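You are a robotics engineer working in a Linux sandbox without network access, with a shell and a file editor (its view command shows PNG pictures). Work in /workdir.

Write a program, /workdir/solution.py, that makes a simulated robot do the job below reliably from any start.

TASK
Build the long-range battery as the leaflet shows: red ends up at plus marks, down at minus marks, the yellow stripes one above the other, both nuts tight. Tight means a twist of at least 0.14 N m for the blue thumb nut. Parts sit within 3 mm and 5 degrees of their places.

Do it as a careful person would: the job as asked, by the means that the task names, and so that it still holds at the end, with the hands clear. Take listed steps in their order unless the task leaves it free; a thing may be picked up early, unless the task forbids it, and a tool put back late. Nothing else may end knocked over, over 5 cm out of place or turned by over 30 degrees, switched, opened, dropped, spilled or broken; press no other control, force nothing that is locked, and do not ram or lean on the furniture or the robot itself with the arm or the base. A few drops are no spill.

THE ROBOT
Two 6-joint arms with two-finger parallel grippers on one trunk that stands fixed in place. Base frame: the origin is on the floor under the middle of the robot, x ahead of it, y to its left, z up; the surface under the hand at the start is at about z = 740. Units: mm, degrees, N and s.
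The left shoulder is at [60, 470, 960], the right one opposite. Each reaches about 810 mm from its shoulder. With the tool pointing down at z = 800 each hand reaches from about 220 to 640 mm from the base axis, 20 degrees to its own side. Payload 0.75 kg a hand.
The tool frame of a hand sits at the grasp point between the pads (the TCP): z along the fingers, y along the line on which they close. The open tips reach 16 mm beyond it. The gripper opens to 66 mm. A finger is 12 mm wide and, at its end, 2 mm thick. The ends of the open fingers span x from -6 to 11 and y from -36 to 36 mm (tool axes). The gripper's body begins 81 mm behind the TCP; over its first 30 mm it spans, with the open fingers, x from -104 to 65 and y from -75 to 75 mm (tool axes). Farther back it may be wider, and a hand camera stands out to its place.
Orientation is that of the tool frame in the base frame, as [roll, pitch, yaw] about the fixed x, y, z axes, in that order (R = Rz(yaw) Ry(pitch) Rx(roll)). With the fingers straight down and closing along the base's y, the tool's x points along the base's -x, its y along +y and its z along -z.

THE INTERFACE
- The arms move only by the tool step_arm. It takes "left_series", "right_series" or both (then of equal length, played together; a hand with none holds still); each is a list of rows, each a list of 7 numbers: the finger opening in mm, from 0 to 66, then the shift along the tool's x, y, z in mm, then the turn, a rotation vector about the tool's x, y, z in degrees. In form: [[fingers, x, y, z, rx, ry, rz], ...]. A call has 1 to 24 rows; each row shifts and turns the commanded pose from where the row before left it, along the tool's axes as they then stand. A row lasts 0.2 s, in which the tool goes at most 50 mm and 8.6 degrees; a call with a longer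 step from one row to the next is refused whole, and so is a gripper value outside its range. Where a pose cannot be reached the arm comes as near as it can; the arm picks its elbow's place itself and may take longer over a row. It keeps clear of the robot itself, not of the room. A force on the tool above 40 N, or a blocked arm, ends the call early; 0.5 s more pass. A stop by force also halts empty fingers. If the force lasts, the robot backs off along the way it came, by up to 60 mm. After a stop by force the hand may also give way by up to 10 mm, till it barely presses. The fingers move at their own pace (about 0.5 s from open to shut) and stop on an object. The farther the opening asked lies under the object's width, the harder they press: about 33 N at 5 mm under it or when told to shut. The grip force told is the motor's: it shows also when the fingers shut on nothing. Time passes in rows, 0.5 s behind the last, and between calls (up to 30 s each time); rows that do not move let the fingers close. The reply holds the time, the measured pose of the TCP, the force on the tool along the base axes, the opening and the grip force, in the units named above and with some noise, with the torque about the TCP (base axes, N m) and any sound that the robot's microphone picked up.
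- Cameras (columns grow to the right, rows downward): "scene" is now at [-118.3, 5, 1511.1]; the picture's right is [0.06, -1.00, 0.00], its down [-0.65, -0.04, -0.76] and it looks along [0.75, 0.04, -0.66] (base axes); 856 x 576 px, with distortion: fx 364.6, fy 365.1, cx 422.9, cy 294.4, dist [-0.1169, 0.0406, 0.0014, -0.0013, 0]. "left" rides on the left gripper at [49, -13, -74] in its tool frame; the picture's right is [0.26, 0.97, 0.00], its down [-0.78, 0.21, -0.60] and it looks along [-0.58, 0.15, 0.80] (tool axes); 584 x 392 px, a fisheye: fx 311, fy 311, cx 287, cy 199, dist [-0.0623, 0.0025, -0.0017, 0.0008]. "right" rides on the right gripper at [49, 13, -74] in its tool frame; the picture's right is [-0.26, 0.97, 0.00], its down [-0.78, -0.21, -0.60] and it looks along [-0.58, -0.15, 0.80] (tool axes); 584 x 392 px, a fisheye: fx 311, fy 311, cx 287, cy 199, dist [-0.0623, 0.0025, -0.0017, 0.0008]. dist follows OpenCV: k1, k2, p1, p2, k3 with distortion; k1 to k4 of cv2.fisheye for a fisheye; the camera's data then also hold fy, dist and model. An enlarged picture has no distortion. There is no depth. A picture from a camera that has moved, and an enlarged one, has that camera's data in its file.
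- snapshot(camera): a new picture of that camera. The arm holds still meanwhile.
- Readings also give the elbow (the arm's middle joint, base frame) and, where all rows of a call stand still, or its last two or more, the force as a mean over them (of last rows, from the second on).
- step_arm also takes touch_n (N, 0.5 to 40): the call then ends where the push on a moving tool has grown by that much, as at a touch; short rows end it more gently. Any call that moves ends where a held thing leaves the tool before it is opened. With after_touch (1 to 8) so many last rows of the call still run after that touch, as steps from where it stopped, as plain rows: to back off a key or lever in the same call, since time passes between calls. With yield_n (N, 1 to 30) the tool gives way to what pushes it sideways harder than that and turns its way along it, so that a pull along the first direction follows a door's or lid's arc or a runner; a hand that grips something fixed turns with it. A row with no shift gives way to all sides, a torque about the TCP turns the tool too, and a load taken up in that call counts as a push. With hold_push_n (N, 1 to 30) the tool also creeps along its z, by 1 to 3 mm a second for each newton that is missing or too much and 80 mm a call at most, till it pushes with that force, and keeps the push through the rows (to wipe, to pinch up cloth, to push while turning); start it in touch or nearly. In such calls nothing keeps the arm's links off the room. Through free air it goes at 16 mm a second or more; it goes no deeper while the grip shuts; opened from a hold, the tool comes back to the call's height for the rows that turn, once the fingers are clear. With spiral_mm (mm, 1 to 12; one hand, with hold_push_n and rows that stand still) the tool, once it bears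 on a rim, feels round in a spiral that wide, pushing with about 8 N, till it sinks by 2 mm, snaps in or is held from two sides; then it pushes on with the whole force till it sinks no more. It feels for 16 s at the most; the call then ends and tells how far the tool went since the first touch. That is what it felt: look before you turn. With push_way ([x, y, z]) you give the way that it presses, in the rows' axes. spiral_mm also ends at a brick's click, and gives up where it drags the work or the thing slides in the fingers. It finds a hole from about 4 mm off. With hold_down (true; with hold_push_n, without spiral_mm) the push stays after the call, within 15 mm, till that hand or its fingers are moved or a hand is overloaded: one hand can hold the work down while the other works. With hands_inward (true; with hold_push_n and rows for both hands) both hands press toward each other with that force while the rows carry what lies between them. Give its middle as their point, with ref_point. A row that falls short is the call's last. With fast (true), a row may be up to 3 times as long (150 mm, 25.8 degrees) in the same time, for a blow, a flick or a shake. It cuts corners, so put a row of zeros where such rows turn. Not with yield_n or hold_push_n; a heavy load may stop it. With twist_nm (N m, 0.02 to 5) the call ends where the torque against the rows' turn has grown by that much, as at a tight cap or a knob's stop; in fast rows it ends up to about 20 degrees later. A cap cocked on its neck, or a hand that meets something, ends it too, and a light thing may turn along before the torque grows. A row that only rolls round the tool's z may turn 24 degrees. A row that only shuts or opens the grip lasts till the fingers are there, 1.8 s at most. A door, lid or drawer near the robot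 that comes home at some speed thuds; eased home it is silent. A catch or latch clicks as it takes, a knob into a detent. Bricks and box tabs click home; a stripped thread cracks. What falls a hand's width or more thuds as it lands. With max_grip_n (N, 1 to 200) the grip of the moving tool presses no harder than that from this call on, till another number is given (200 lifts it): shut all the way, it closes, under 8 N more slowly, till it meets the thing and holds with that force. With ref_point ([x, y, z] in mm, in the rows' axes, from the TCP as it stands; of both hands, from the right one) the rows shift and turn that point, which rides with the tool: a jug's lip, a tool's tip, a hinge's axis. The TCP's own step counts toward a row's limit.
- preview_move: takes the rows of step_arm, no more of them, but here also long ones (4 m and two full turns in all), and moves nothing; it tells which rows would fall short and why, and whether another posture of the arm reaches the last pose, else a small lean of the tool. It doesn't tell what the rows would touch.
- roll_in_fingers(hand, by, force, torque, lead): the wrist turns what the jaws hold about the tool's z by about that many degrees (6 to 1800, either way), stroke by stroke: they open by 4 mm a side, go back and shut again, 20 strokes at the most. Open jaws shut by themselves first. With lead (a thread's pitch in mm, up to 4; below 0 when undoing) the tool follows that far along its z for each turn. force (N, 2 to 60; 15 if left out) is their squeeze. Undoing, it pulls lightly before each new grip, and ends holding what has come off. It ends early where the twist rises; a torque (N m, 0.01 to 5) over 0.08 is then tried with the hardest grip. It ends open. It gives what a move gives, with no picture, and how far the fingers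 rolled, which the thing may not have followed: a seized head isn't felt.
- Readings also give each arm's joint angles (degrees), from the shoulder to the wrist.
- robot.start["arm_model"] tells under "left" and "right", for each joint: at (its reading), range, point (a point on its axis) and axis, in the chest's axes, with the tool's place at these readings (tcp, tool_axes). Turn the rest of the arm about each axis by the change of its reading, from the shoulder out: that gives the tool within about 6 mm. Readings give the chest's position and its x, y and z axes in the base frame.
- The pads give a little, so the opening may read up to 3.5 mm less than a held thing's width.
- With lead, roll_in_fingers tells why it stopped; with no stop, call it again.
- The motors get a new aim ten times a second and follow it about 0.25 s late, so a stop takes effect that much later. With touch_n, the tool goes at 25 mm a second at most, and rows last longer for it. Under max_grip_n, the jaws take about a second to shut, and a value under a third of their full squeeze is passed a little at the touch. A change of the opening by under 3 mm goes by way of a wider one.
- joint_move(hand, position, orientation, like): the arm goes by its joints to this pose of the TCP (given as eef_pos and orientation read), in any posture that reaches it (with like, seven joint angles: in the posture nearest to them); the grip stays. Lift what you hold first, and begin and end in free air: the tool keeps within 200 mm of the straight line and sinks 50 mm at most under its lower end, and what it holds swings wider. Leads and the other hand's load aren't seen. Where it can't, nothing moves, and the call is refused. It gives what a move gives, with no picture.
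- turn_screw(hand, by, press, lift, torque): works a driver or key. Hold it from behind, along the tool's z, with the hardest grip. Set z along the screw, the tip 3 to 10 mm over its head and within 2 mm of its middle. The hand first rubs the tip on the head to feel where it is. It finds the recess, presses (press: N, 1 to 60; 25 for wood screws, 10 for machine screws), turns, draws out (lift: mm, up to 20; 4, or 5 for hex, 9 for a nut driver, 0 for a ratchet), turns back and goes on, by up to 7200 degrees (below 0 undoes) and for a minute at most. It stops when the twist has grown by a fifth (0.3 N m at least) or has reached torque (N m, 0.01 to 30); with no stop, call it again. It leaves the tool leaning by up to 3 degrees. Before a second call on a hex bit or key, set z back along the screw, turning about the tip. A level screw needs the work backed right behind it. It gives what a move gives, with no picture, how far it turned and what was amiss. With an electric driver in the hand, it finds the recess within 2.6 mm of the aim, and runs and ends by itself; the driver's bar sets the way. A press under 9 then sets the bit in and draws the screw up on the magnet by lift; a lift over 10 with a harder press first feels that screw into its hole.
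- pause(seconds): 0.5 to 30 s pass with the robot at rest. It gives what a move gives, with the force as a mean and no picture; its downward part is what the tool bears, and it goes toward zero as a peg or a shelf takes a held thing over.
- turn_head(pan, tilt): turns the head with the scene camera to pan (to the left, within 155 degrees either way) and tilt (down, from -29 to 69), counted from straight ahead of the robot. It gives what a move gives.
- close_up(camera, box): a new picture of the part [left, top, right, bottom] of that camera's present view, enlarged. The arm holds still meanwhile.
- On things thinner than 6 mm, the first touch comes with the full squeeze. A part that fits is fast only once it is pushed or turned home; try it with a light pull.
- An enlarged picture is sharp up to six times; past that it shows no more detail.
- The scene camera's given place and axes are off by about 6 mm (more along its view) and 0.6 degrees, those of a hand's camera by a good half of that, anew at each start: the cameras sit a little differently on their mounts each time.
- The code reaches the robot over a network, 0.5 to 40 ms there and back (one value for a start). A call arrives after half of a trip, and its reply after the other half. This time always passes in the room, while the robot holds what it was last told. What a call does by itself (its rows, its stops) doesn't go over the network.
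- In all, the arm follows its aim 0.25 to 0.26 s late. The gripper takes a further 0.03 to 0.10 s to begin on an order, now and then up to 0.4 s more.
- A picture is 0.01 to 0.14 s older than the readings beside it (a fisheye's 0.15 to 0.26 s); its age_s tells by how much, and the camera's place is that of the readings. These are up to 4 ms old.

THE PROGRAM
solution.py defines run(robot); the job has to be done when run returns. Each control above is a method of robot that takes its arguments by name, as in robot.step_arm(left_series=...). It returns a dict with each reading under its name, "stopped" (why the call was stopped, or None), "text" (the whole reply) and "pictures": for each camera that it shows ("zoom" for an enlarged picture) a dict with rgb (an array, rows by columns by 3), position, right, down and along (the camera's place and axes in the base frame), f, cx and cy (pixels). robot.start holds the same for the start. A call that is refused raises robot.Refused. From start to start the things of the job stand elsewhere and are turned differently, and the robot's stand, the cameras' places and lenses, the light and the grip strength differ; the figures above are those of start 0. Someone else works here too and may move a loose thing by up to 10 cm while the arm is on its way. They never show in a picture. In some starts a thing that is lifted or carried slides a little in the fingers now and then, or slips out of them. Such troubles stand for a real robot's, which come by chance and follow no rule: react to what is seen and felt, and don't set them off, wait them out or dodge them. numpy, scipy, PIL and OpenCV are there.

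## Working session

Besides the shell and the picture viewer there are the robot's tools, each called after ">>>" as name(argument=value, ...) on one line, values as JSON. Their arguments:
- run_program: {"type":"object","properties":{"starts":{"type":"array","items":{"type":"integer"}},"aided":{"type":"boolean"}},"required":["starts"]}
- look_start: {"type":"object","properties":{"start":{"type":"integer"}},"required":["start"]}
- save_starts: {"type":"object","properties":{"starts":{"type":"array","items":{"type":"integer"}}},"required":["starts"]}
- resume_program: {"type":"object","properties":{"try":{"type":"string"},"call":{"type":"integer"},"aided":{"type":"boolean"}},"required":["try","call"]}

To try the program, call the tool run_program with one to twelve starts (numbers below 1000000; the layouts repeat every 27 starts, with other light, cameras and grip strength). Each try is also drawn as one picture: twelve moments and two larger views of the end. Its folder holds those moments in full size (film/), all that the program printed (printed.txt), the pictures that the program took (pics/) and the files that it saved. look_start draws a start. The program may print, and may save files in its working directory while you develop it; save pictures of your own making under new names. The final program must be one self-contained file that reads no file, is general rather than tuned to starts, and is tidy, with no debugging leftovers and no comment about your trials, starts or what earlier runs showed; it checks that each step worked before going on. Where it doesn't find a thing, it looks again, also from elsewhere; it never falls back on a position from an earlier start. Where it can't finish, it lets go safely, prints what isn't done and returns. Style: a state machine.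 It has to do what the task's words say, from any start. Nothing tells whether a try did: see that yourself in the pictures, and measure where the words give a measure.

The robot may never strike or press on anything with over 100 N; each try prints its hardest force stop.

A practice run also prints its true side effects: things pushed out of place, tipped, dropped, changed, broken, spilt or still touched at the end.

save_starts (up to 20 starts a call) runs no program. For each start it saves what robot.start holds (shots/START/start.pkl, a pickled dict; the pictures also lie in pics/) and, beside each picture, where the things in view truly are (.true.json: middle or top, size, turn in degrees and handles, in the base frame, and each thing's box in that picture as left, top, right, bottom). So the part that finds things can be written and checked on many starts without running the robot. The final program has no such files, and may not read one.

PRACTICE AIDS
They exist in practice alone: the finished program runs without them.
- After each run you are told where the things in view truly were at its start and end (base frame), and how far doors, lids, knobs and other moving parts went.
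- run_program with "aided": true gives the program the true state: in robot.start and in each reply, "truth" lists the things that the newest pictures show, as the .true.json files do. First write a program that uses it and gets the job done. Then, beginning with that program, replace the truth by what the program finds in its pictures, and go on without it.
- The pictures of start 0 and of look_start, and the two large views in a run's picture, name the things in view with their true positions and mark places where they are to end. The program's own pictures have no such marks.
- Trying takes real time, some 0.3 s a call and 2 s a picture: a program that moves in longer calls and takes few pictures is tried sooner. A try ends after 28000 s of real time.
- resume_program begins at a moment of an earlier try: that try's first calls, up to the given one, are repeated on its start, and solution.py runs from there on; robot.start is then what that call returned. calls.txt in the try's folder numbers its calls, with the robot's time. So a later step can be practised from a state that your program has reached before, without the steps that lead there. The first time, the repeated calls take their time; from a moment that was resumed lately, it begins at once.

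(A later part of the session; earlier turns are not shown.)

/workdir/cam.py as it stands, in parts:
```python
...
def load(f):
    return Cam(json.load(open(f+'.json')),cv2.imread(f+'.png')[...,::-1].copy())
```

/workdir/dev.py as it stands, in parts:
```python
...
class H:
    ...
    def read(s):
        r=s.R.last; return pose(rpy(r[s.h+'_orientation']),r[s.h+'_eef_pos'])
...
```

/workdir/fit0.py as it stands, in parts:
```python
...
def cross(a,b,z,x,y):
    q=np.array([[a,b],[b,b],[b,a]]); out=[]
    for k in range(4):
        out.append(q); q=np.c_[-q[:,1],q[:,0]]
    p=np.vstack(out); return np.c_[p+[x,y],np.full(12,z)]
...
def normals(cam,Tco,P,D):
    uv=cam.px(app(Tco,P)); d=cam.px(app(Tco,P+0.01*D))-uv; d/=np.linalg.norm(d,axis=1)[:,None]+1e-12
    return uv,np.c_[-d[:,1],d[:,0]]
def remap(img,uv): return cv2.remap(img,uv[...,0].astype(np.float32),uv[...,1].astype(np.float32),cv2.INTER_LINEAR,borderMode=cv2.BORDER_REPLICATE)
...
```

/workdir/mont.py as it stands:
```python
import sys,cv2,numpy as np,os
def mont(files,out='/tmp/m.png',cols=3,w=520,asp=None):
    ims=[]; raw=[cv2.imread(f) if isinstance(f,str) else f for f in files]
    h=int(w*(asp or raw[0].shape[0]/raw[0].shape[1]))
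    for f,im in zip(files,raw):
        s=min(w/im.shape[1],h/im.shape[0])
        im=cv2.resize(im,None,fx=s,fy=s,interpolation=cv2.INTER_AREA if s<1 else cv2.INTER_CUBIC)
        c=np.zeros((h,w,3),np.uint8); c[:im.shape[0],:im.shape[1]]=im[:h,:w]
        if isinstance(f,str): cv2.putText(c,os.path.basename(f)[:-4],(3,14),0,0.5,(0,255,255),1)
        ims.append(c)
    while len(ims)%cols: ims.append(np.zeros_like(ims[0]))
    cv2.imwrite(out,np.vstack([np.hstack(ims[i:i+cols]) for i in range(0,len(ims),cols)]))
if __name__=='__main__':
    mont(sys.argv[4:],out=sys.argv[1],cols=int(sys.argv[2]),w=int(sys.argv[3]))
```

>>> run_program(starts=[5,11], aided=true)

```text
start 5: the program ran to its end; ended at 40 s after 38 calls; force stops 0; side effects: none; picture: runs/007_start5/film.png
truly, at the start (base frame, mm): cell holder middle [396.0, 113.0, 784.0], turned 9.0 degrees; teal cell middle [502.0, 45.0, 775.0], turned 144.0 degrees; teal cell middle [435.0, -93.0, 780.0], turned -90.0 degrees; teal cell middle [369.0, 440.0, 775.0], turned 26.0 degrees; teal cell middle [435.0, -9.0, 780.0], turned -90.0 degrees; teal cell middle [587.0, -51.0, 775.0], turned 170.0 degrees; teal cell middle [616.0, 123.0, 780.0], turned -87.0 degrees; contact lid middle [544.0, 457.0, 751.0], turned -78.0 degrees; blue thumb nut middle [402.0, -199.0, 747.0], turned 153.0 degrees; blue thumb nut middle [514.0, -199.0, 747.0], turned 101.0 degrees; cell rack middle [435.0, -51.0, 750.0], turned -90.0 degrees
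truly, at the end (base frame, mm): cell holder middle [396.0, 113.0, 784.0], turned 9.0 degrees; teal cell middle [502.0, 45.0, 775.0], turned 144.0 degrees; teal cell middle [435.0, -93.0, 780.0], turned -90.0 degrees; teal cell middle [369.0, 440.0, 775.0], turned 26.0 degrees; teal cell middle [435.0, -9.0, 780.0], turned -90.0 degrees; teal cell middle [587.0, -51.0, 775.0], turned 170.0 degrees; teal cell middle [616.0, 123.0, 780.0], turned -87.0 degrees; contact lid middle [544.0, 457.0, 751.0], turned -78.0 degrees; blue thumb nut middle [402.0, -199.0, 747.0], turned 153.0 degrees; blue thumb nut middle [514.0, -199.0, 747.0], turned 101.0 degrees; cell rack middle [613.0, 165.0, 750.0], turned -87.0 degrees; flight stack plate middle [403.0, -698.0, 751.0], turned -87.0 degrees; cell rack middle [435.0, -51.0, 750.0], turned -90.0 degrees; blue motor arm middle [405.0, -781.0, 760.0], turned 4.0 degrees
4 7.6 [392.6, 115.0, 871.3] [-179.0, 0.4, 14.9] F [-0.5, 1.6, 0.0] M [-0.05, -0.09, 0.05] g 65.9 0.0 None
7 10.8 [392.5, 115.1, 871.1] [-179.1, -0.7, 74.7] F [1.3, -1.3, 1.4] M [-0.01, 0.09, -0.04] g 65.9 0.0 None
10 14.1 [391.7, 116.1, 870.8] [179.9, -1.5, 134.3] F [-1.5, 1.3, 1.3] M [0.01, 0.03, -0.01] g 65.9 0.1 None
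13 17.3 [392.3, 116.0, 871.1] [178.6, -0.5, -165.3] F [-2.1, 2.4, -0.6] M [0.01, 0.04, -0.04] g 65.9 0.1 None
16 20.5 [392.0, 115.7, 871.0] [178.8, 0.8, -105.5] F [-1.4, 1.5, 0.3] M [0.03, 0.09, -0.04] g 65.9 0.1 None
20 g 25.4 [378.3, 379.7, 922.6] [179.5, -1.2, 179.9] F [4.1, -1.0, 0.1] M [0.03, -0.06, 0.01] g 65.9 0.0 None
23 g 27.9 [378.0, 379.9, 922.5] [179.5, -1.2, 179.8] F [3.0, -2.9, 0.2] M [0.0, -0.09, 0.06] g 44.0 0.1 None
26 g 30.4 [377.6, 380.0, 922.4] [179.5, -1.3, 179.8] F [1.2, -1.8, -0.7] M [0.03, -0.11, 0.04] g 21.8 0.0 None
30 g 34.1 [377.0, -380.3, 922.7] [-179.7, -1.1, -179.9] F [1.5, 0.6, -0.5] M [-0.01, 0.04, -0.07] g 65.9 0.1 None
33 g 36.6 [376.5, -380.8, 922.9] [-179.6, -1.3, -179.9] F [-0.3, -0.1, -0.8] M [0.06, -0.05, 0.02] g 44.0 0.2 None
36 g 39.1 [376.7, -380.3, 922.9] [-179.8, -1.2, -179.8] F [0.6, 1.2, -0.4] M [-0.07, 0.05, -0.05] g 21.8 0.1 None

start 11: the program ran to its end; ended at 65 s after 62 calls; force stops 0; side effects: none; picture: runs/007_start11/film.png
truly, at the start (base frame, mm): cell holder middle [367.0, -177.0, 784.0], turned 64.0 degrees; teal cell middle [381.0, -293.0, 775.0], turned 87.0 degrees; teal cell middle [516.0, -40.0, 780.0], turned -82.0 degrees; teal cell middle [537.0, 252.0, 775.0], turned -132.0 degrees; teal cell middle [504.0, 44.0, 780.0], turned -82.0 degrees; teal cell middle [462.0, 173.0, 775.0], turned -30.0 degrees; teal cell middle [343.0, 93.0, 780.0], turned -100.0 degrees; contact lid middle [572.0, 426.0, 751.0], turned -148.0 degrees; blue thumb nut middle [488.0, -231.0, 747.0], turned -23.0 degrees; blue thumb nut middle [560.0, -278.0, 747.0], turned -14.0 degrees; cell rack middle [350.0, 134.0, 750.0], turned -100.0 degrees; cell rack middle [510.0, 2.0, 750.0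], turned -82.0 degrees; leaflet middle [771.0, 92.0, 873.0], turned -89.0 degrees
truly, at the end (base frame, mm): cell holder middle [367.0, -177.0, 784.0], turned 64.0 degrees; teal cell middle [381.0, -293.0, 775.0], turned 87.0 degrees; teal cell middle [516.0, -40.0, 780.0], turned -82.0 degrees; teal cell middle [537.0, 252.0, 775.0], turned -132.0 degrees; teal cell middle [504.0, 44.0, 780.0], turned -82.0 degrees; teal cell middle [462.0, 173.0, 775.0], turned -30.0 degrees; teal cell middle [343.0, 93.0, 780.0], turned -100.0 degrees; contact lid middle [572.0, 426.0, 751.0], turned -148.0 degrees; blue thumb nut middle [488.0, -231.0, 747.0], turned -23.0 degrees; blue thumb nut middle [560.0, -278.0, 747.0], turned -14.0 degrees; cell rack middle [510.0, 2.0, 750.0], turned -82.0 degrees; cell rack middle [350.0, 134.0, 750.0], turned -100.0 degrees; notebook middle [798.0, -360.0, 746.0], turned -82.0 degrees; leaflet middle [771.0, 92.0, 873.0], turned -89.0 degrees
4 7.7 [365.0, -179.9, 872.8] [-179.1, 0.3, 105.0] F [1.3, 0.9, -0.1] M [-0.05, 0.04, 0.04] g 66.0 0.0 None
7 11.0 [364.9, -180.4, 872.8] [-179.1, -0.5, 164.5] F [-0.6, -1.2, -0.5] M [0.05, -0.01, -0.09] g 66.0 0.1 None
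10 14.2 [364.6, -181.0, 872.8] [180.0, -1.3, -135.4] F [-2.8, -3.1, -0.5] M [0.03, -0.07, -0.08] g 66.0 0.0 None
13 17.4 [365.1, -180.7, 872.7] [179.1, -0.7, -75.7] F [-0.3, -0.9, 0.1] M [0.06, 0.02, -0.09] g 66.0 0.1 None
16 20.6 [364.9, -180.4, 872.6] [179.0, 0.5, -15.4] F [-0.7, -0.3, -0.6] M [-0.03, -0.01, -0.03] g 66.0 0.0 None
20 g 27.7 [377.1, 380.1, 922.3] [179.8, -1.4, -179.9] F [1.0, -0.1, -0.8] M [-0.03, 0.0, 0.03] g 66.0 0.0 None
23 g 30.2 [377.2, 380.6, 922.4] [179.6, -1.3, 180.0] F [3.3, -0.7, -0.3] M [-0.01, 0.07, -0.03] g 44.1 0.0 None
26 g 32.8 [377.0, 380.8, 922.6] [179.6, -1.4, 180.0] F [0.4, -0.1, -0.1] M [-0.03, -0.08, 0.01] g 21.9 0.1 None
30 g 36.2 [377.2, -379.0, 922.7] [-179.4, -1.5, -179.6] F [2.0, 1.2, -1.1] M [-0.02, -0.05, 0.04] g 66.0 0.1 None
33 g 38.8 [377.9, -378.8, 922.7] [-179.8, -1.3, 180.0] F [3.4, 1.7, -0.6] M [0.05, 0.08, -0.06] g 44.1 0.1 None
36 g 41.3 [378.1, -378.8, 922.6] [-179.8, -1.2, 180.0] F [4.3, 1.2, -0.1] M [0.03, 0.06, -0.04] g 21.9 0.0 None
43 [ 488. -231.  747.] 47.4 [486.7, -233.6, 788.5] [-179.8, -0.7, -160.2] F [0.6, 0.2, 1.6] M [-0.03, 0.11, -0.01] g 66.0 0.1 None
49 [ 488. -231.  747.] 52.7 [459.3, -244.6, 778.3] [-179.7, 39.0, -160.1] F [-0.9, -0.4, 3.1] M [-0.01, 0.1, 0.05] g 66.0 0.1 None
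55 [ 488. -231.  747.] 59.0 [502.0, -223.8, 781.9] [-179.7, -25.7, -160.2] F [0.1, 0.9, 2.0] M [-0.07, 0.08, -0.05] g 66.0 0.0 None
61 [ 488. -231.  747.] 65.1 [477.3, -244.7, 786.7] [179.5, 19.5, -120.0] F [1.3, 0.7, 2.9] M [-0.03, 0.09, 0.01] g 66.0 0.1 None
```

```bash
cd /workdir; ls runs/007_start*/pics | grep png | tr '\n' ' '; python3 mont.py /tmp/m.png 4 400 $(ls runs/007_start11/pics/*zoom.png | tail -10) $(ls runs/007_start5/pics/*zoom.png | tail -6)
```

```text
000_left.png 000_right.png 000_scene.png 006_zoom.png 009_zoom.png 013_zoom.png 016_zoom.png 020_zoom.png 025_zoom.png 028_zoom.png 032_zoom.png 037_zoom.png 040_zoom.png 044_zoom.png 048_right.png 052_zoom.png 055_right.png 059_zoom.png 062_right.png 066_zoom.png 069_right.png 073_zoom.png 000_left.png 000_right.png 000_scene.png 006_zoom.png 009_zoom.png 013_zoom.png 016_zoom.png 020_zoom.png 025_zoom.png 028_zoom.png 032_zoom.png 036_zoom.png 040_zoom.png 043_zoom.png 
```

View /tmp/m.png

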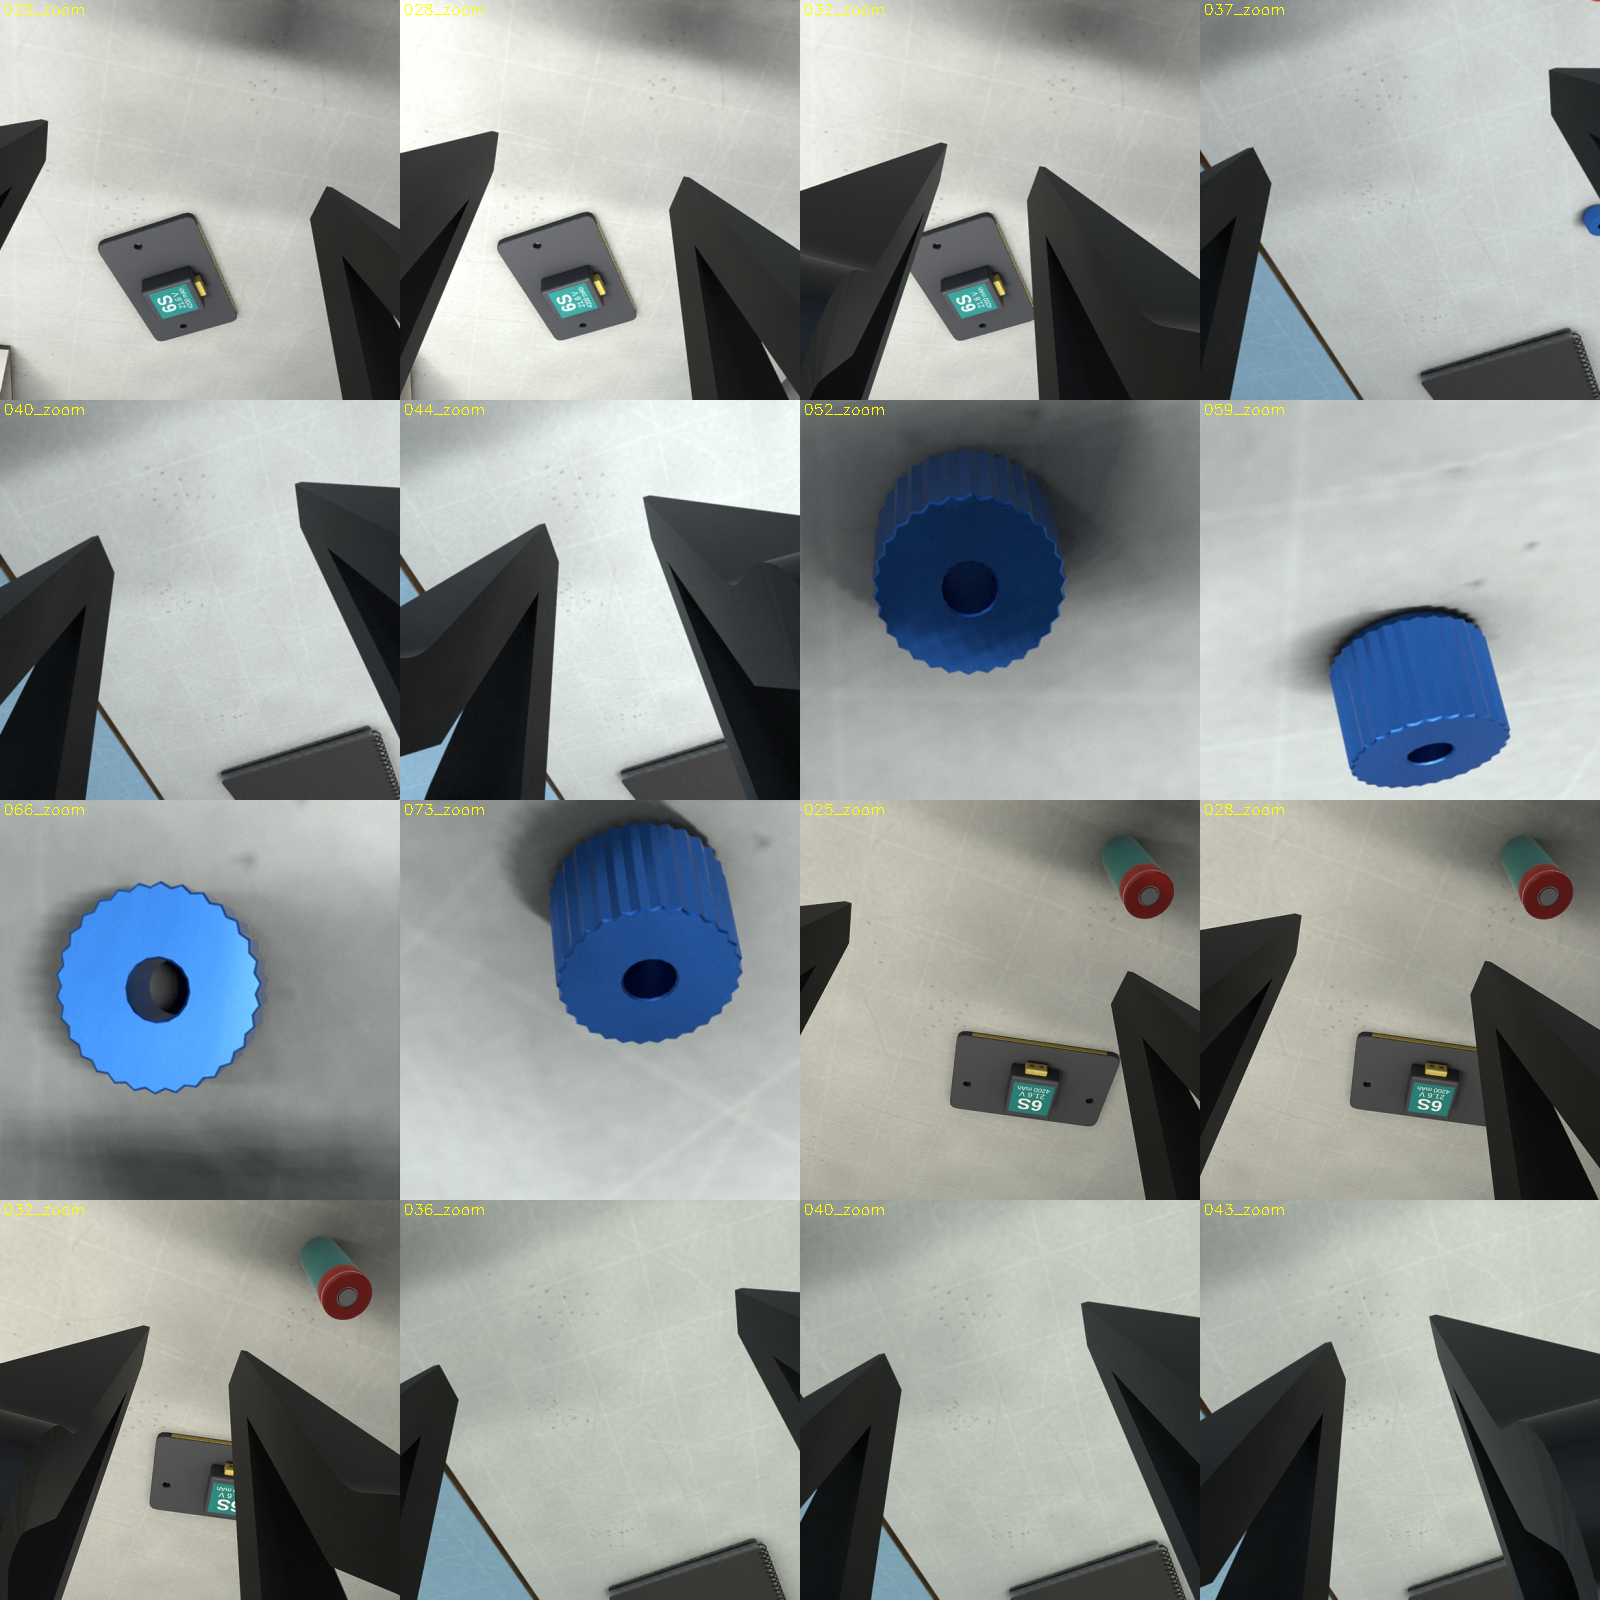

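```bash
mkdir -p /workdir/src; cd /workdir; cat > src/a_geom.py <<'EOF'
"""Builds the long-range battery: six cells, the contact lid and two thumb nuts.

Lengths are in mm and angles in degrees.  A pose is a 4 x 4 matrix.  The scene camera
maps the bench; every grasp and every fit is then guided by the hand's own camera.
"""
import copy
import itertools

import cv2
import numpy as np
from numpy.linalg import inv, norm
from scipy.ndimage import maximum_filter1d
from scipy.spatial import ConvexHull
from scipy.spatial.transform import Rotation


# ---------------------------------------------------------------- geometry

def turn(vector):
    """Rotation matrix of a rotation vector."""
    return cv2.Rodrigues(np.radians(np.asarray(vector, float)))[0]


def turn_of(rotation):
    return np.degrees(Rotation.from_matrix(rotation).as_rotvec())


def pose(place=(0, 0, 0), rotation=np.eye(3)):
    matrix = np.eye(4)
    matrix[:3, :3] = rotation
    matrix[:3, 3] = place
    return matrix


def level(x, y, z, yaw=0.0):
    return pose((x, y, z), turn((0, 0, yaw)))


def apply(matrix, points):
    return np.asarray(points, float) @ matrix[:3, :3].T + matrix[:3, 3]


def raised(matrix, height):
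    return pose((0, 0, height)) @ matrix


def yaw_of(matrix):
    return np.degrees(np.arctan2(matrix[1, 0], matrix[0, 0]))


def tilt_of(matrix):
    return np.degrees(np.arccos(np.clip(matrix[2, 2], -1, 1)))


def wrap(angle):
    return (angle + 180) % 360 - 180


def swing(start, end):
    """The smallest rotation that takes one unit vector to another."""
    axis = np.cross(start, end)
    return turn(axis / (norm(axis) + 1e-12) * np.degrees(np.arctan2(norm(axis), start @ end)))


def frame_from_axes(axes, place):
    u, _, vt = np.linalg.svd(np.array(axes, float).T)
    return pose(place, u @ vt)


def ring(radius, z, x=0.0, y=0.0, corners=32):
    angle = np.arange(corners) * 2 * np.pi / corners
    return np.c_[x + radius * np.cos(angle), y + radius * np.sin(angle), np.full(corners, z)]


def rectangle(a, b, z, x=0.0, y=0.0, radius=0.0):
    """Counter-clockwise outline with half sides a and b."""
    points = []
    for quarter, (sx, sy) in enumerate(((1, 1), (-1, 1), (-1, -1), (1, -1))):
        for angle in (quarter + np.linspace(0, 1, 4 if radius else 1)) * np.pi / 2:
            points.append((x + sx * (a - radius) + radius * np.cos(angle),
                           y + sy * (b - radius) + radius * np.sin(angle), z))
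    return np.array(points)


def plus_sign(a, b, z, x, y):
    arm = np.array([(a, b, 0), (b, b, 0), (b, a, 0)])
    return np.vstack([apply(level(x, y, z, 90 * k), arm) for k in range(4)])


def box(xs, ys, zs):
    return np.array(list(itertools.product(xs, ys, zs)), float)

EOF
cat > src/b_vision.py <<'EOF'

# ---------------------------------------------------------------- pictures and model fitting

DARK, LIGHT, RED, TEAL, BLUE, YELLOW, EITHER = range(7)
TONES = np.array([(-1 / 3,) * 3, (1 / 3,) * 3, (1, -.5, -.5), (-1, .6, .4), (-.7, -.3, 1),
                  (.5, .5, -1), (1 / 3,) * 3], np.float32)


class Lens:
    """Projection of a camera, with its distortion."""

    def __init__(self, data):
        self.frame = frame_from_axes([data["right"], data["down"], data["along"]], data["position"])
        self.focal = np.array([data["f"], data.get("fy", data["f"])], float)
        self.centre = np.array([data["cx"], data["cy"]], float)
        self.model = data.get("model")
        self.dist = np.array(data.get("dist", np.zeros(5)), float)
        self.size = np.array(data["rgb"].shape[1::-1])

    def pixels(self, points):
        """Pixels of points given in the camera's frame."""
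        flat, k = points[..., :2] / np.maximum(points[..., 2:], 1.0), self.dist
        if self.model:
            radius = norm(flat, axis=-1, keepdims=True) + 1e-9
            bent = np.arctan(radius) if self.model == "fisheye" else radius
            flat = flat / radius * bent * (1 + k[0] * bent ** 2 + k[1] * bent ** 4)
        return flat * self.focal + self.centre


class View(Lens):
    """An enlarged (distortion-free) picture."""

    def __init__(self, data):
        super().__init__(data)
        self.rgb = cv2.GaussianBlur(np.asarray(data["rgb"], np.float32), (0, 0), 0.7)
        self.slopes = {}

    def colours(self, pixels, image=None):
        pixels = np.asarray(pixels, np.float32)
        return cv2.remap(self.rgb if image is None else image, pixels[..., 0], pixels[..., 1],
                         cv2.INTER_LINEAR, borderMode=cv2.BORDER_REPLICATE)

    def inside(self, pixels, margin=2):
        return ((pixels > margin) & (pixels < self.size - 1 - margin)).all(-1)

    def slope(self, blur):
        """Colour gradients relative to the brightness: rows x columns x 6."""
        if blur not in self.slopes:
            soft = cv2.GaussianBlur(self.rgb, (0, 0), blur)
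            both = np.dstack([cv2.Sobel(soft, cv2.CV_32F, 1, 0), cv2.Sobel(soft, cv2.CV_32F, 0, 1)])
            self.slopes[blur] = both * blur / (soft.mean(2, keepdims=True) + 25)
        return self.slopes[blur]


class Part:
    """A convex solid, seen by its outline, or a flat figure on a face with that normal.

    The tone grows from outside to inside; slack is how far the true edge may lie off.
    """

    def __init__(self, points, tone, normal=None, slack=0.1, name=""):
        self.points = np.vstack(points) if isinstance(points, list) else points
        self.tone, self.slack, self.name = tone, slack, name
        self.normal = None if normal is None else np.array(normal, float)
        self.planes = None
        if normal is None:
            planes = ConvexHull(self.points).equations
            self.planes = planes[np.unique(planes.round(3), axis=0, return_index=True)[1]]

    def moved(self, matrix, slack=0.0, name=None):
        part = copy.copy(self)
        part.points = apply(matrix, self.points)
        part.slack, part.name = max(self.slack, slack), self.name if name is None else name
        if self.planes is None:
            part.normal = matrix[:3, :3] @ self.normal
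        else:
            part.planes = self.planes @ inv(matrix)
        return part


def moved(shape, matrix, slack=0.0, name=None):
    return [part.moved(matrix, slack, name) for part in shape]


def hidden(points, eye, planes):
    """Which points a convex solid hides from the eye."""
    near = planes[:, :3] @ eye + planes[:, 3] + 0.25
    far = points @ planes[:, :3].T + planes[:, 3] + 0.25
    crossing = near / np.where(near == far, 1e-9, near - far)
    enter = np.where((near > 0) & (far <= 0), crossing, 0).max(1)
    leave = np.where((near <= 0) & (far > 0), crossing, 1).min(1)
    return (enter < leave) & ~((near > 0) & (far > 0)).any(1)


class Edges:
    """Points along the visible edges of a shape that stands at a pose in a camera's frame."""

    def __init__(self, view, shape, matrix, blockers=(), spacing=5.0):
        back = inv(matrix)
        eye, found = back[:3, 3], []
        for index, part in enumerate(shape):
            if part.tone is None:
                continue
            if part.planes is None and (eye - part.points[0]) @ part.normal <= 0:
                continue
            seen = apply(matrix, part.points)
            pixels = view.pixels(seen)
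            order = np.arange(len(pixels))
            if part.planes is not None:
                order = cv2.convexHull(pixels.astype(np.float32), returnPoints=False).ravel()
            if cv2.contourArea(pixels[order].astype(np.float32), oriented=True) < 0:
                order = order[::-1]
            after = np.roll(order, -1)
            way = np.r_[0, np.cumsum(norm(pixels[after] - pixels[order], axis=1))]
            stops = np.arange(spacing / 2, min(way[-1], 8000), spacing)
            side = np.searchsorted(way, stops) - 1
            share = (stops - way[side]) / (way[side + 1] - way[side])
            a, b = order[side], after[side]
            share = share * seen[a, 2] / (share * seen[a, 2] + (1 - share) * seen[b, 2])
            along = part.points[b] - part.points[a]
            points = part.points[a] + along * share[:, None]
            probes = points if part.normal is None else points + 1.2 * part.normal
            found.append(np.c_[points, along / norm(along, axis=1)[:, None], probes, np.full(len(a), index)])
        table = np.vstack(found)
        table = table[view.inside(view.pixels(apply(matrix, table[:, :3])))]
        for index, part in enumerate(shape):
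            if part.planes is not None:
                table = table[~hidden(table[:, 6:9], eye, part.planes) | (table[:, 9] == index)]
        for part in blockers:
            if part.planes is not None:
                table = table[~hidden(table[:, 6:9], eye, part.planes @ matrix)]
        self.points, self.part = table[:, :3], table[:, 9].astype(int)
        self.tone = np.array([part.tone or 0 for part in shape])[self.part]
        seen = apply(matrix, self.points)
        self.pixels = view.pixels(seen)
        ahead = view.pixels(apply(matrix, self.points + 0.01 * table[:, 3:6])) - self.pixels
        self.normals = np.c_[-ahead[:, 1], ahead[:, 0]] / (norm(ahead, axis=1)[:, None] + 1e-12)
        slack = np.array([part.slack for part in shape])[self.part]
        self.slack = np.maximum(0.6, slack * view.focal[0] / seen[:, 2])
        # How each edge shifts along its normal for a turn and a shift of the shape.
        pull = np.c_[self.normals, -(self.normals * seen[:, :2]).sum(1) / seen[:, 2]]
        pull = (pull * view.focal[0] / seen[:, 2:]) @ matrix[:3, :3]
        self.jacobian = np.c_[np.radians(np.cross(self.points, pull)), pull]

    def __len__(self):
        return len(self.points)

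    def profiles(self, view, reach):
        """Offsets along the normals, the step in tone there and its strength from 0 to 1."""
        offsets = np.arange(-reach - 1.5, reach + 1.6, 0.5)
        colours = view.colours(self.pixels[:, None] + self.normals[:, None] * offsets[None, :, None])
        value, light = np.einsum("nsk,nk->ns", colours, TONES[self.tone]), colours.mean(2)
        step = value[:, 4:] - value[:, :-4]
        step = np.where(self.tone[:, None] == EITHER, np.abs(step), step)
        strength = np.tanh(np.maximum(step / (light[:, 4:] + light[:, :-4] + 50) - 0.012, 0) * 9)
        a, b, c = step[:, :-2], step[:, 1:-1], step[:, 2:]
        exact = offsets[3:-3] + 0.25 * (a - c) / np.minimum(a - 2 * b + c, -1e-6)
        return offsets[3:-3], exact, np.where((b >= c) & (b > a), strength[:, 1:-1], 0)


def slide(view, edges, reach, step=4):
    """The shift of the picture that suits the edges best, and its score."""
    slope = view.slope(0.7 * step)
    grid = np.arange(-(reach // step), reach // step + 1) * step
    shifts = np.stack(np.meshgrid(grid, grid), -1).reshape(-1, 2)
    where = np.rint(edges.pixels[None] + shifts[:, None]).astype(int)
    weights = np.c_[TONES[edges.tone] * edges.normals[:, :1], TONES[edges.tone] * edges.normals[:, 1:]]
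    held = np.clip(where, 0, view.size - 1)
    answer = np.einsum("snk,nk->sn", slope[held[..., 1], held[..., 0]], weights.astype(np.float32))
    score = (np.tanh(1.5 * answer) * view.inside(where, 0) * (edges.tone != EITHER)).mean(1)
    return shifts[score.argmax()], score.max()


def slid(view, shape, matrix, reach, blockers=(), step=4):
    """The pose shifted across the view, by up to reach pixels, to the best match; its score."""
    edges = Edges(view, shape, matrix, blockers, 2.5 * step)
    if len(edges) < 8:
        return matrix, 0.0
    shift, score = slide(view, edges, int(reach), step)
    depth = apply(matrix, edges.points)[:, 2].mean()
    return pose(np.r_[shift / view.focal * depth, 0]) @ matrix, score


class Match:
    """A shape fitted to a view.  spread: how far the guess may be off, in turn and in shift."""

    def __init__(self, view, shape, guess, spread, reach=12, blockers=()):
        self.view, self.shape, self.guess, self.pose = view, shape, guess, guess
        self.prior = np.diag(1 / np.array(spread, float) ** 2)
        self.good, self.names = np.zeros(0, bool), np.zeros(0, str)
        self.covariance = inv(self.prior)
        for span in [r for r in (reach, reach / 2.5) if r > 4] + [4, 3, 3]:
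            self.edges = Edges(view, shape, self.pose, blockers)
            if len(self.edges) < 12:
                self.good, self.names = np.zeros(0, bool), np.zeros(0, str)
                return
            change = self.vote(int(span)) if span > 4 else self.polish(span)
            self.pose = self.pose @ pose(change[3:], turn(change[:3]))

    def departure(self):
        off = inv(self.guess) @ self.pose
        return np.r_[turn_of(off[:3, :3]), off[:3, 3]]

    def vote(self, reach):
        """Tries the poses that random sets of edges suggest and keeps the best supported."""
        edges, random, off = self.edges, np.random.default_rng(0), self.departure()
        offsets, _, strength = edges.profiles(self.view, reach)
        chance = strength.max(1) + 1e-6
        sets = random.choice(len(edges), (500, 8), p=chance / chance.sum())
        picks = (strength[sets] * random.uniform(0.5, 1, (500, 8, len(offsets)))).argmax(2)
        rows = edges.jacobian[sets]
        normal = np.einsum("hni,hnj->hij", rows, rows) + self.prior
        right = np.einsum("hni,hn->hi", rows, offsets[picks]) - self.prior @ off
        changes = np.vstack([np.linalg.solve(normal, right[..., None])[..., 0], np.zeros(6)])
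        support = sum(maximum_filter1d(strength, width, axis=1) for width in (5, 11)) / 2
        column = np.rint((changes @ edges.jacobian.T - offsets[0]) * 2).astype(int)
        within = (column >= 0) & (column < len(offsets))
        score = (support[np.arange(len(edges)), column.clip(0, len(offsets) - 1)] * within).mean(1)
        penalty = np.einsum("hi,ij,hj->h", changes + off, self.prior, changes + off)
        return changes[(score - 0.004 * penalty).argmax()]

    def polish(self, reach):
        edges, off, change = self.edges, self.departure(), np.zeros(6)
        offsets, exact, strength = edges.profiles(self.view, reach)
        each = np.arange(len(edges))
        for widen in (2.0, 1.5, 1.0, 1.0):
            expected, scale = edges.jacobian @ change, edges.slack * widen
            pick = (strength / (1 + ((offsets - expected[:, None]) / (2 * scale[:, None])) ** 2)).argmax(1)
            sure = strength[each, pick]
            target = np.where(sure > 0, exact[each, pick], expected)
            weight = sure / (1 + ((target - expected) / scale) ** 2) ** 2 / (2 * scale) ** 2
            normal = edges.jacobian.T @ (edges.jacobian * weight[:, None]) + self.prior
            change = np.linalg.solve(normal, edges.jacobian.T @ (weight * target) - self.prior @ off)
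        self.good = (sure > 0.15) & (np.abs(target - edges.jacobian @ change) < 1.7 * edges.slack)
        self.names = np.array([part.name for part in self.shape])[edges.part]
        self.covariance = inv(normal)
        return change

    def quality(self, *names):
        """The share of the edges (of the parts so named) that the picture bears out."""
        chosen = self.good[np.isin(self.names, names)] if names else self.good
        return chosen.sum() / (len(chosen) + 4)

EOF
cat > lib.py <<'EOF'
import glob,json,pickle,sys,os
for f in sorted(glob.glob('/workdir/src/[a-y]_*.py')): exec(compile(open(f).read(),f,'exec'))
from mont import mont
np.set_printoptions(precision=2,suppress=True,linewidth=200)
def data(f):
    d=json.load(open(f+'.json')); d['rgb']=cv2.imread(f+'.png')[...,::-1].copy(); return d
def view(f): return View(data(f))
def overlay(ms,k=1):
    ms=ms if isinstance(ms,list) else [ms]
    im=np.ascontiguousarray((255*(ms[0].view.rgb[...,::-1].clip(0,255)/255.)**0.7).astype(np.uint8))
    for m in ms:
      if len(m.good):
        for p,g in zip(m.edges.pixels,m.good): cv2.circle(im,(int(p[0]+.5),int(p[1]+.5)),1,(0,255,0) if g else (0,0,255),-1)
    return im
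def calibrate(views,Ts,make,p,free,spans=(4,3,3,3,3),spread=(3,3,3,10,10,10),groups=None,loose=1.0):
    """joint fit of shape parameters and poses; groups: views sharing a pose"""
    p=dict(p); groups=groups or list(range(len(views))); Ts=list(Ts); nf=len(free)
    for span in spans:
        N=nf+6*len(Ts); H=np.zeros((N,N)); b=np.zeros(N); allr=[]
        H[:nf,:nf]+=np.eye(nf)*0.3
        for g in range(len(Ts)): H[nf+6*g:nf+6*g+6,nf+6*g:nf+6*g+6]+=np.diag(1/np.array(spread,float)**2)
        for vi,(v,g) in enumerate(zip(views,groups)):
            T=Ts[g]; sh=make(p,vi); e=Edges(v,sh,T,spacing=3); o,ex,st=e.profiles(v,span)
            pick=(st/(1+(o/(2*e.slack[:,None]*loose))**2)).argmax(1); ar=np.arange(len(e)); sure=st[ar,pick]; t=np.where(sure>0,ex[ar,pick],0)
            c=e.slack*loose*max(1,span/3); w=sure/(1+(t/c)**2)**2/c**2; allr+=list(np.abs(t[sure>.15]))
            J=np.zeros((len(e),N)); J[:,nf+6*g:nf+6*g+6]=e.jacobian
            from scipy.spatial import cKDTree
            for k,name in enumerate(free):
                sh2=make(dict(p,**{name:p[name]+0.02}),vi)
                for pi,(A,B) in enumerate(zip(sh,sh2)):
                    sel=e.part==pi
                    if not sel.any() or np.allclose(A.points,B.points): continue
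                    n=len(A.points); ii,jj=np.triu_indices(n,1); P=e.points[sel]
                    a=A.points[ii]; d=A.points[jj]-a; L2=(d*d).sum(1)+1e-12
                    if n>40:
                        uv=v.pixels(apply(T,A.points)); od=cv2.convexHull(uv.astype(np.float32),returnPoints=False).ravel(); ii,jj=od,np.roll(od,-1); a=A.points[ii]; d=A.points[jj]-a; L2=(d*d).sum(1)+1e-12
                    s=(((P[:,None]-a)*d).sum(2)/L2).clip(0,1); dist=norm(a+d*s[...,None]-P[:,None],axis=2)+1e-7*np.sqrt(L2); m=dist.argmin(1); s=s[np.arange(len(P)),m][:,None]
                    P2=B.points[ii[m]]*(1-s)+B.points[jj[m]]*s; P1=A.points[ii[m]]*(1-s)+A.points[jj[m]]*s
                    J[sel,k]=((v.pixels(apply(T,P2))-v.pixels(apply(T,P1)))*e.normals[sel]).sum(1)/0.02
            H+=J.T@(J*w[:,None]); b+=J.T@(w*t)
        x=np.linalg.solve(H,b)
        for k,name in enumerate(free): p[name]+=x[k]
        Ts=[T@pose(x[nf+6*g+3:nf+6*g+6],turn(x[nf+6*g:nf+6*g+3])) for g,T in enumerate(Ts)]
    print({k:round(float(v),2) for k,v in p.items()},'median res',round(float(np.median(allr)),3))
    return p,Ts
EOF
cat > t6.py <<'EOF'
from lib import *
UP=(0,0,1)
def lid(p,vi=0):
    h=p['h']; c=p['ch']; b=p['b']; cb=p['cb']; cr=p['cr']
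    parts=[Part([rectangle(61-cb,b-cb,0,radius=cr-cb),rectangle(61,b,cb,radius=cr),rectangle(61,b,h-c,radius=cr),rectangle(61-c,b-c,h,radius=cr-c)],DARK)]
    for i in (-1,1): parts.append(Part(ring(p['hr'],p['hz'],i*p['hx'],p['hy']),DARK,UP))
    parts.append(Part(rectangle(p['la'],p['lb'],p['lz'],0,p['ly']),TEAL,UP))
    parts.append(Part([rectangle(p['ba'],p['bb'],h,0,p['by'],2),rectangle(p['ba'],p['bb'],20,0,p['by'],2),rectangle(p['ba']-.6,p['bb']-.6,21.4,0,p['by'],1.4),rectangle(p['ba']-2,p['bb']-2,22,0,p['by'],.1)],EITHER,slack=.3))
    parts.append(Part(np.array([[p['sa'],-p['sy'],p['s1']],[-p['sa'],-p['sy'],p['s1']],[-p['sa'],-p['sy'],p['s0']],[p['sa'],-p['sy'],p['s0']]]),YELLOW,(0,-1,0),slack=.3))
    parts.append(Part(box((-p['ka'],p['ka']),(-19.9,-p['ky']),(p['k0'],p['k1'])),YELLOW,slack=.3))
    return parts
LP=dict(h=6,ch=.5,cb=.1,hx=49,hy=9,hr=3,hz=5.5,la=15,lb=15,ly=0,lz=22.2,ba=18,bb=20,by=0,cr=6,b=38,sa=49.5,s0=1.2,s1=4.6,sy=38.3,ka=7.9,ky=24.6,k0=9.5,k1=17)
def nut(p,vi=0):
    return [Part([ring(p['r0'],0),ring(p['r'],.6),ring(p['r'],13.4),ring(p['r0'],14)],BLUE,slack=.3),Part(ring(p['rh'],p['zh']),DARK,UP)]
def cell(p,vi=0):
    r=p['r']
    return [Part([ring(r-p['c0'],0),ring(r,p['c0']),ring(r,p['zb'])],TEAL),Part([ring(r,p['zb']),ring(r,p['L']-p['c']),ring(r-p['c'],p['L'])],RED),Part(ring(p['rb'],p['zt']),TEAL,UP),Part(ring(p['rn'],0),RED,(0,0,-1))]
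import time
ims=[]
W=level(544,457,740,-78); vs=[view(f'runs/004_start5/pics/{i:03d}_zoom') for i in (48,54,60,66,72,78)]; Ts=[]
for v in vs:
    t0=time.time(); G,sc=slid(v,lid(LP),inv(v.frame)@W,100); m=Match(v,lid(LP),G,(3,3,3,10,10,10),30); Ts.append(m.pose); print(sc,m.quality(),time.time()-t0)
p,Ts=calibrate(vs,Ts,lid,LP,[k for k in LP],spans=(4,3,3,3,3,3,3,3))
for v,T in zip(vs,Ts):
    m=Match(v,lid(p),T,(3,3,3,10,10,10),3); ims.append(overlay(m)); Tc=W@inv(T); print(turn_of(Tc[:3,:3]@v.frame[:3,:3].T),Tc[:3,3]-v.frame[:3,3],m.quality())
W=level(488,-231,740,0); vs=[view(f'runs/007_start11/pics/{i:03d}_zoom') for i in (52,59,66,73)]; Ts=[]; NP=dict(r=9.4,r0=9.1,rh=2.85,zh=13.8)
for v in vs:
    G,sc=slid(v,nut(NP),inv(v.frame)@W,240,step=8); m=Match(v,nut(NP),G,(3,3,.1,10,10,10),30); Ts.append(m.pose); print(sc,m.quality())
p,Ts=calibrate(vs,Ts,nut,NP,list(NP),spans=(8,8,8,8,8,8))
for v,T in zip(vs,Ts):
    m=Match(v,nut(p),T,(3,3,3,10,10,10),3); ims.append(overlay(m)); Tc=W@inv(T); print(turn_of(Tc[:3,:3]@v.frame[:3,:3].T),Tc[:3,3]-v.frame[:3,3],m.quality())
CP=dict(r=10.5,L=69.2,c=.8,c0=.7,zb=56,rb=4.5,zt=69.2,rn=8)
Ws=[level(369,440,740)]*3+[pose((435,-93,815),turn((180,0,0)))]*2; vs=[view(f'runs/004_start5/pics/{i:03d}_zoom') for i in (85,91,97,121,127)]; Ts=[]
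for v,W in zip(vs,Ws):
    G,sc=slid(v,cell(CP),inv(v.frame)@W,160,step=6); m=Match(v,cell(CP),G,(3,3,.1,10,10,10),30); Ts.append(m.pose); print(sc,m.quality())
p,Ts=calibrate(vs,Ts,cell,CP,[k for k in CP if k!='r'],spans=(8,6,4,3,3,3,3))
for v,T,W in zip(vs,Ts,Ws):
    m=Match(v,cell(p),T,(3,3,3,10,10,10),3); ims.append(overlay(m)); Tc=W@inv(T); print(turn_of(Tc[:3,:3]@v.frame[:3,:3].T),Tc[:3,3]-v.frame[:3,3],m.quality())
mont(ims,cols=5,w=340)
EOF
time python3 t6.py
```

```text
0.23287785 0.8673946957878315 0.12644457817077637
0.3528138 0.8795918367346939 0.07379531860351562
0.32308176 0.8901960784313725 0.0697484016418457
0.3791975 0.75564681724846 0.0745398998260498
0.22018833 0.9614711033274956 0.08227849006652832
0.30724418 0.9348591549295775 0.0795447826385498
{'h': 6.12, 'ch': 0.99, 'cb': -0.03, 'hx': 48.97, 'hy': 9.0, 'hr': 2.87, 'hz': 5.32, 'la': 14.98, 'lb': 14.99, 'ly': 0.03, 'lz': 21.97, 'ba': 17.95, 'bb': 19.94, 'by': -0.05, 'cr': 6.33, 'b': 38.05, 'sa': 50.09, 's0': 0.77, 's1': 4.57, 'sy': 37.87, 'ka': 7.79, 'ky': 24.34, 'k0': 9.34, 'k1': 17.04} median res 0.102
[-3.85 -1.17  5.25] [-4.14  1.23  3.05] 0.9112149532710281
[-3.92 -1.45  5.2 ] [1.51 2.74 7.15] 0.8827160493827161
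[-3.44 -1.14  5.21] [-5.69  7.12 -0.3 ] 0.9112426035502958
[-3.57 -1.54  5.12] [1.34 7.46 4.79] 0.7684426229508197
[-4.19 -1.25  5.71] [-6.43  2.31  1.18] 0.9666666666666667
[-4.76 -0.34  5.02] [-7.16 -0.79  0.87] 0.9576719576719577
0.91953826 0.8508064516129032
0.43846822 0.69377990430622
0.9864947 0.712
0.99069184 0.7217741935483871
{'r': 9.68, 'r0': 9.22, 'rh': 2.95, 'zh': 13.4} median res 1.349
[ 2.77 -1.88  0.34] [-1.85 -2.27  2.82] 0.8906882591093117
[2.9  0.79 0.31] [-17.09  -8.45  -4.26] 0.8780487804878049
[ 4.39  0.15 -3.16] [ 2.24 -5.49 -0.74] 0.716
[ 2.69 -2.52 -2.82] [-3.42 -4.07  2.18] 0.9545454545454546
0.57918674 0.918918918918919
0.43214676 0.9368770764119602
0.6749754 0.8844444444444445
0.6476478 0.7792207792207793
0.51487964 0.6583629893238434
{'r': 10.5, 'L': 69.53, 'c': 0.81, 'c0': 0.79, 'zb': 56.55, 'rb': 4.52, 'zt': 69.49, 'rn': 7.93} median res 0.114
[-3.48 -0.86  2.09] [-4.38  2.17  1.69] 0.9076923076923077
[-3.28  2.07  2.46] [-11.68  12.02  -1.17] 0.9603960396039604
[-2.71 -0.93  1.43] [-3.57 -1.31  1.54] 0.8854625550660793
[ 4.27  1.37 -1.54] [-1.74  0.89 -2.5 ] 0.7748917748917749
[3.56 0.34 1.8 ] [ 8.97 -7.45  0.74] 0.6738351254480287
real	0m4.596s
user	0m7.756s
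sys	0m0.152s
```

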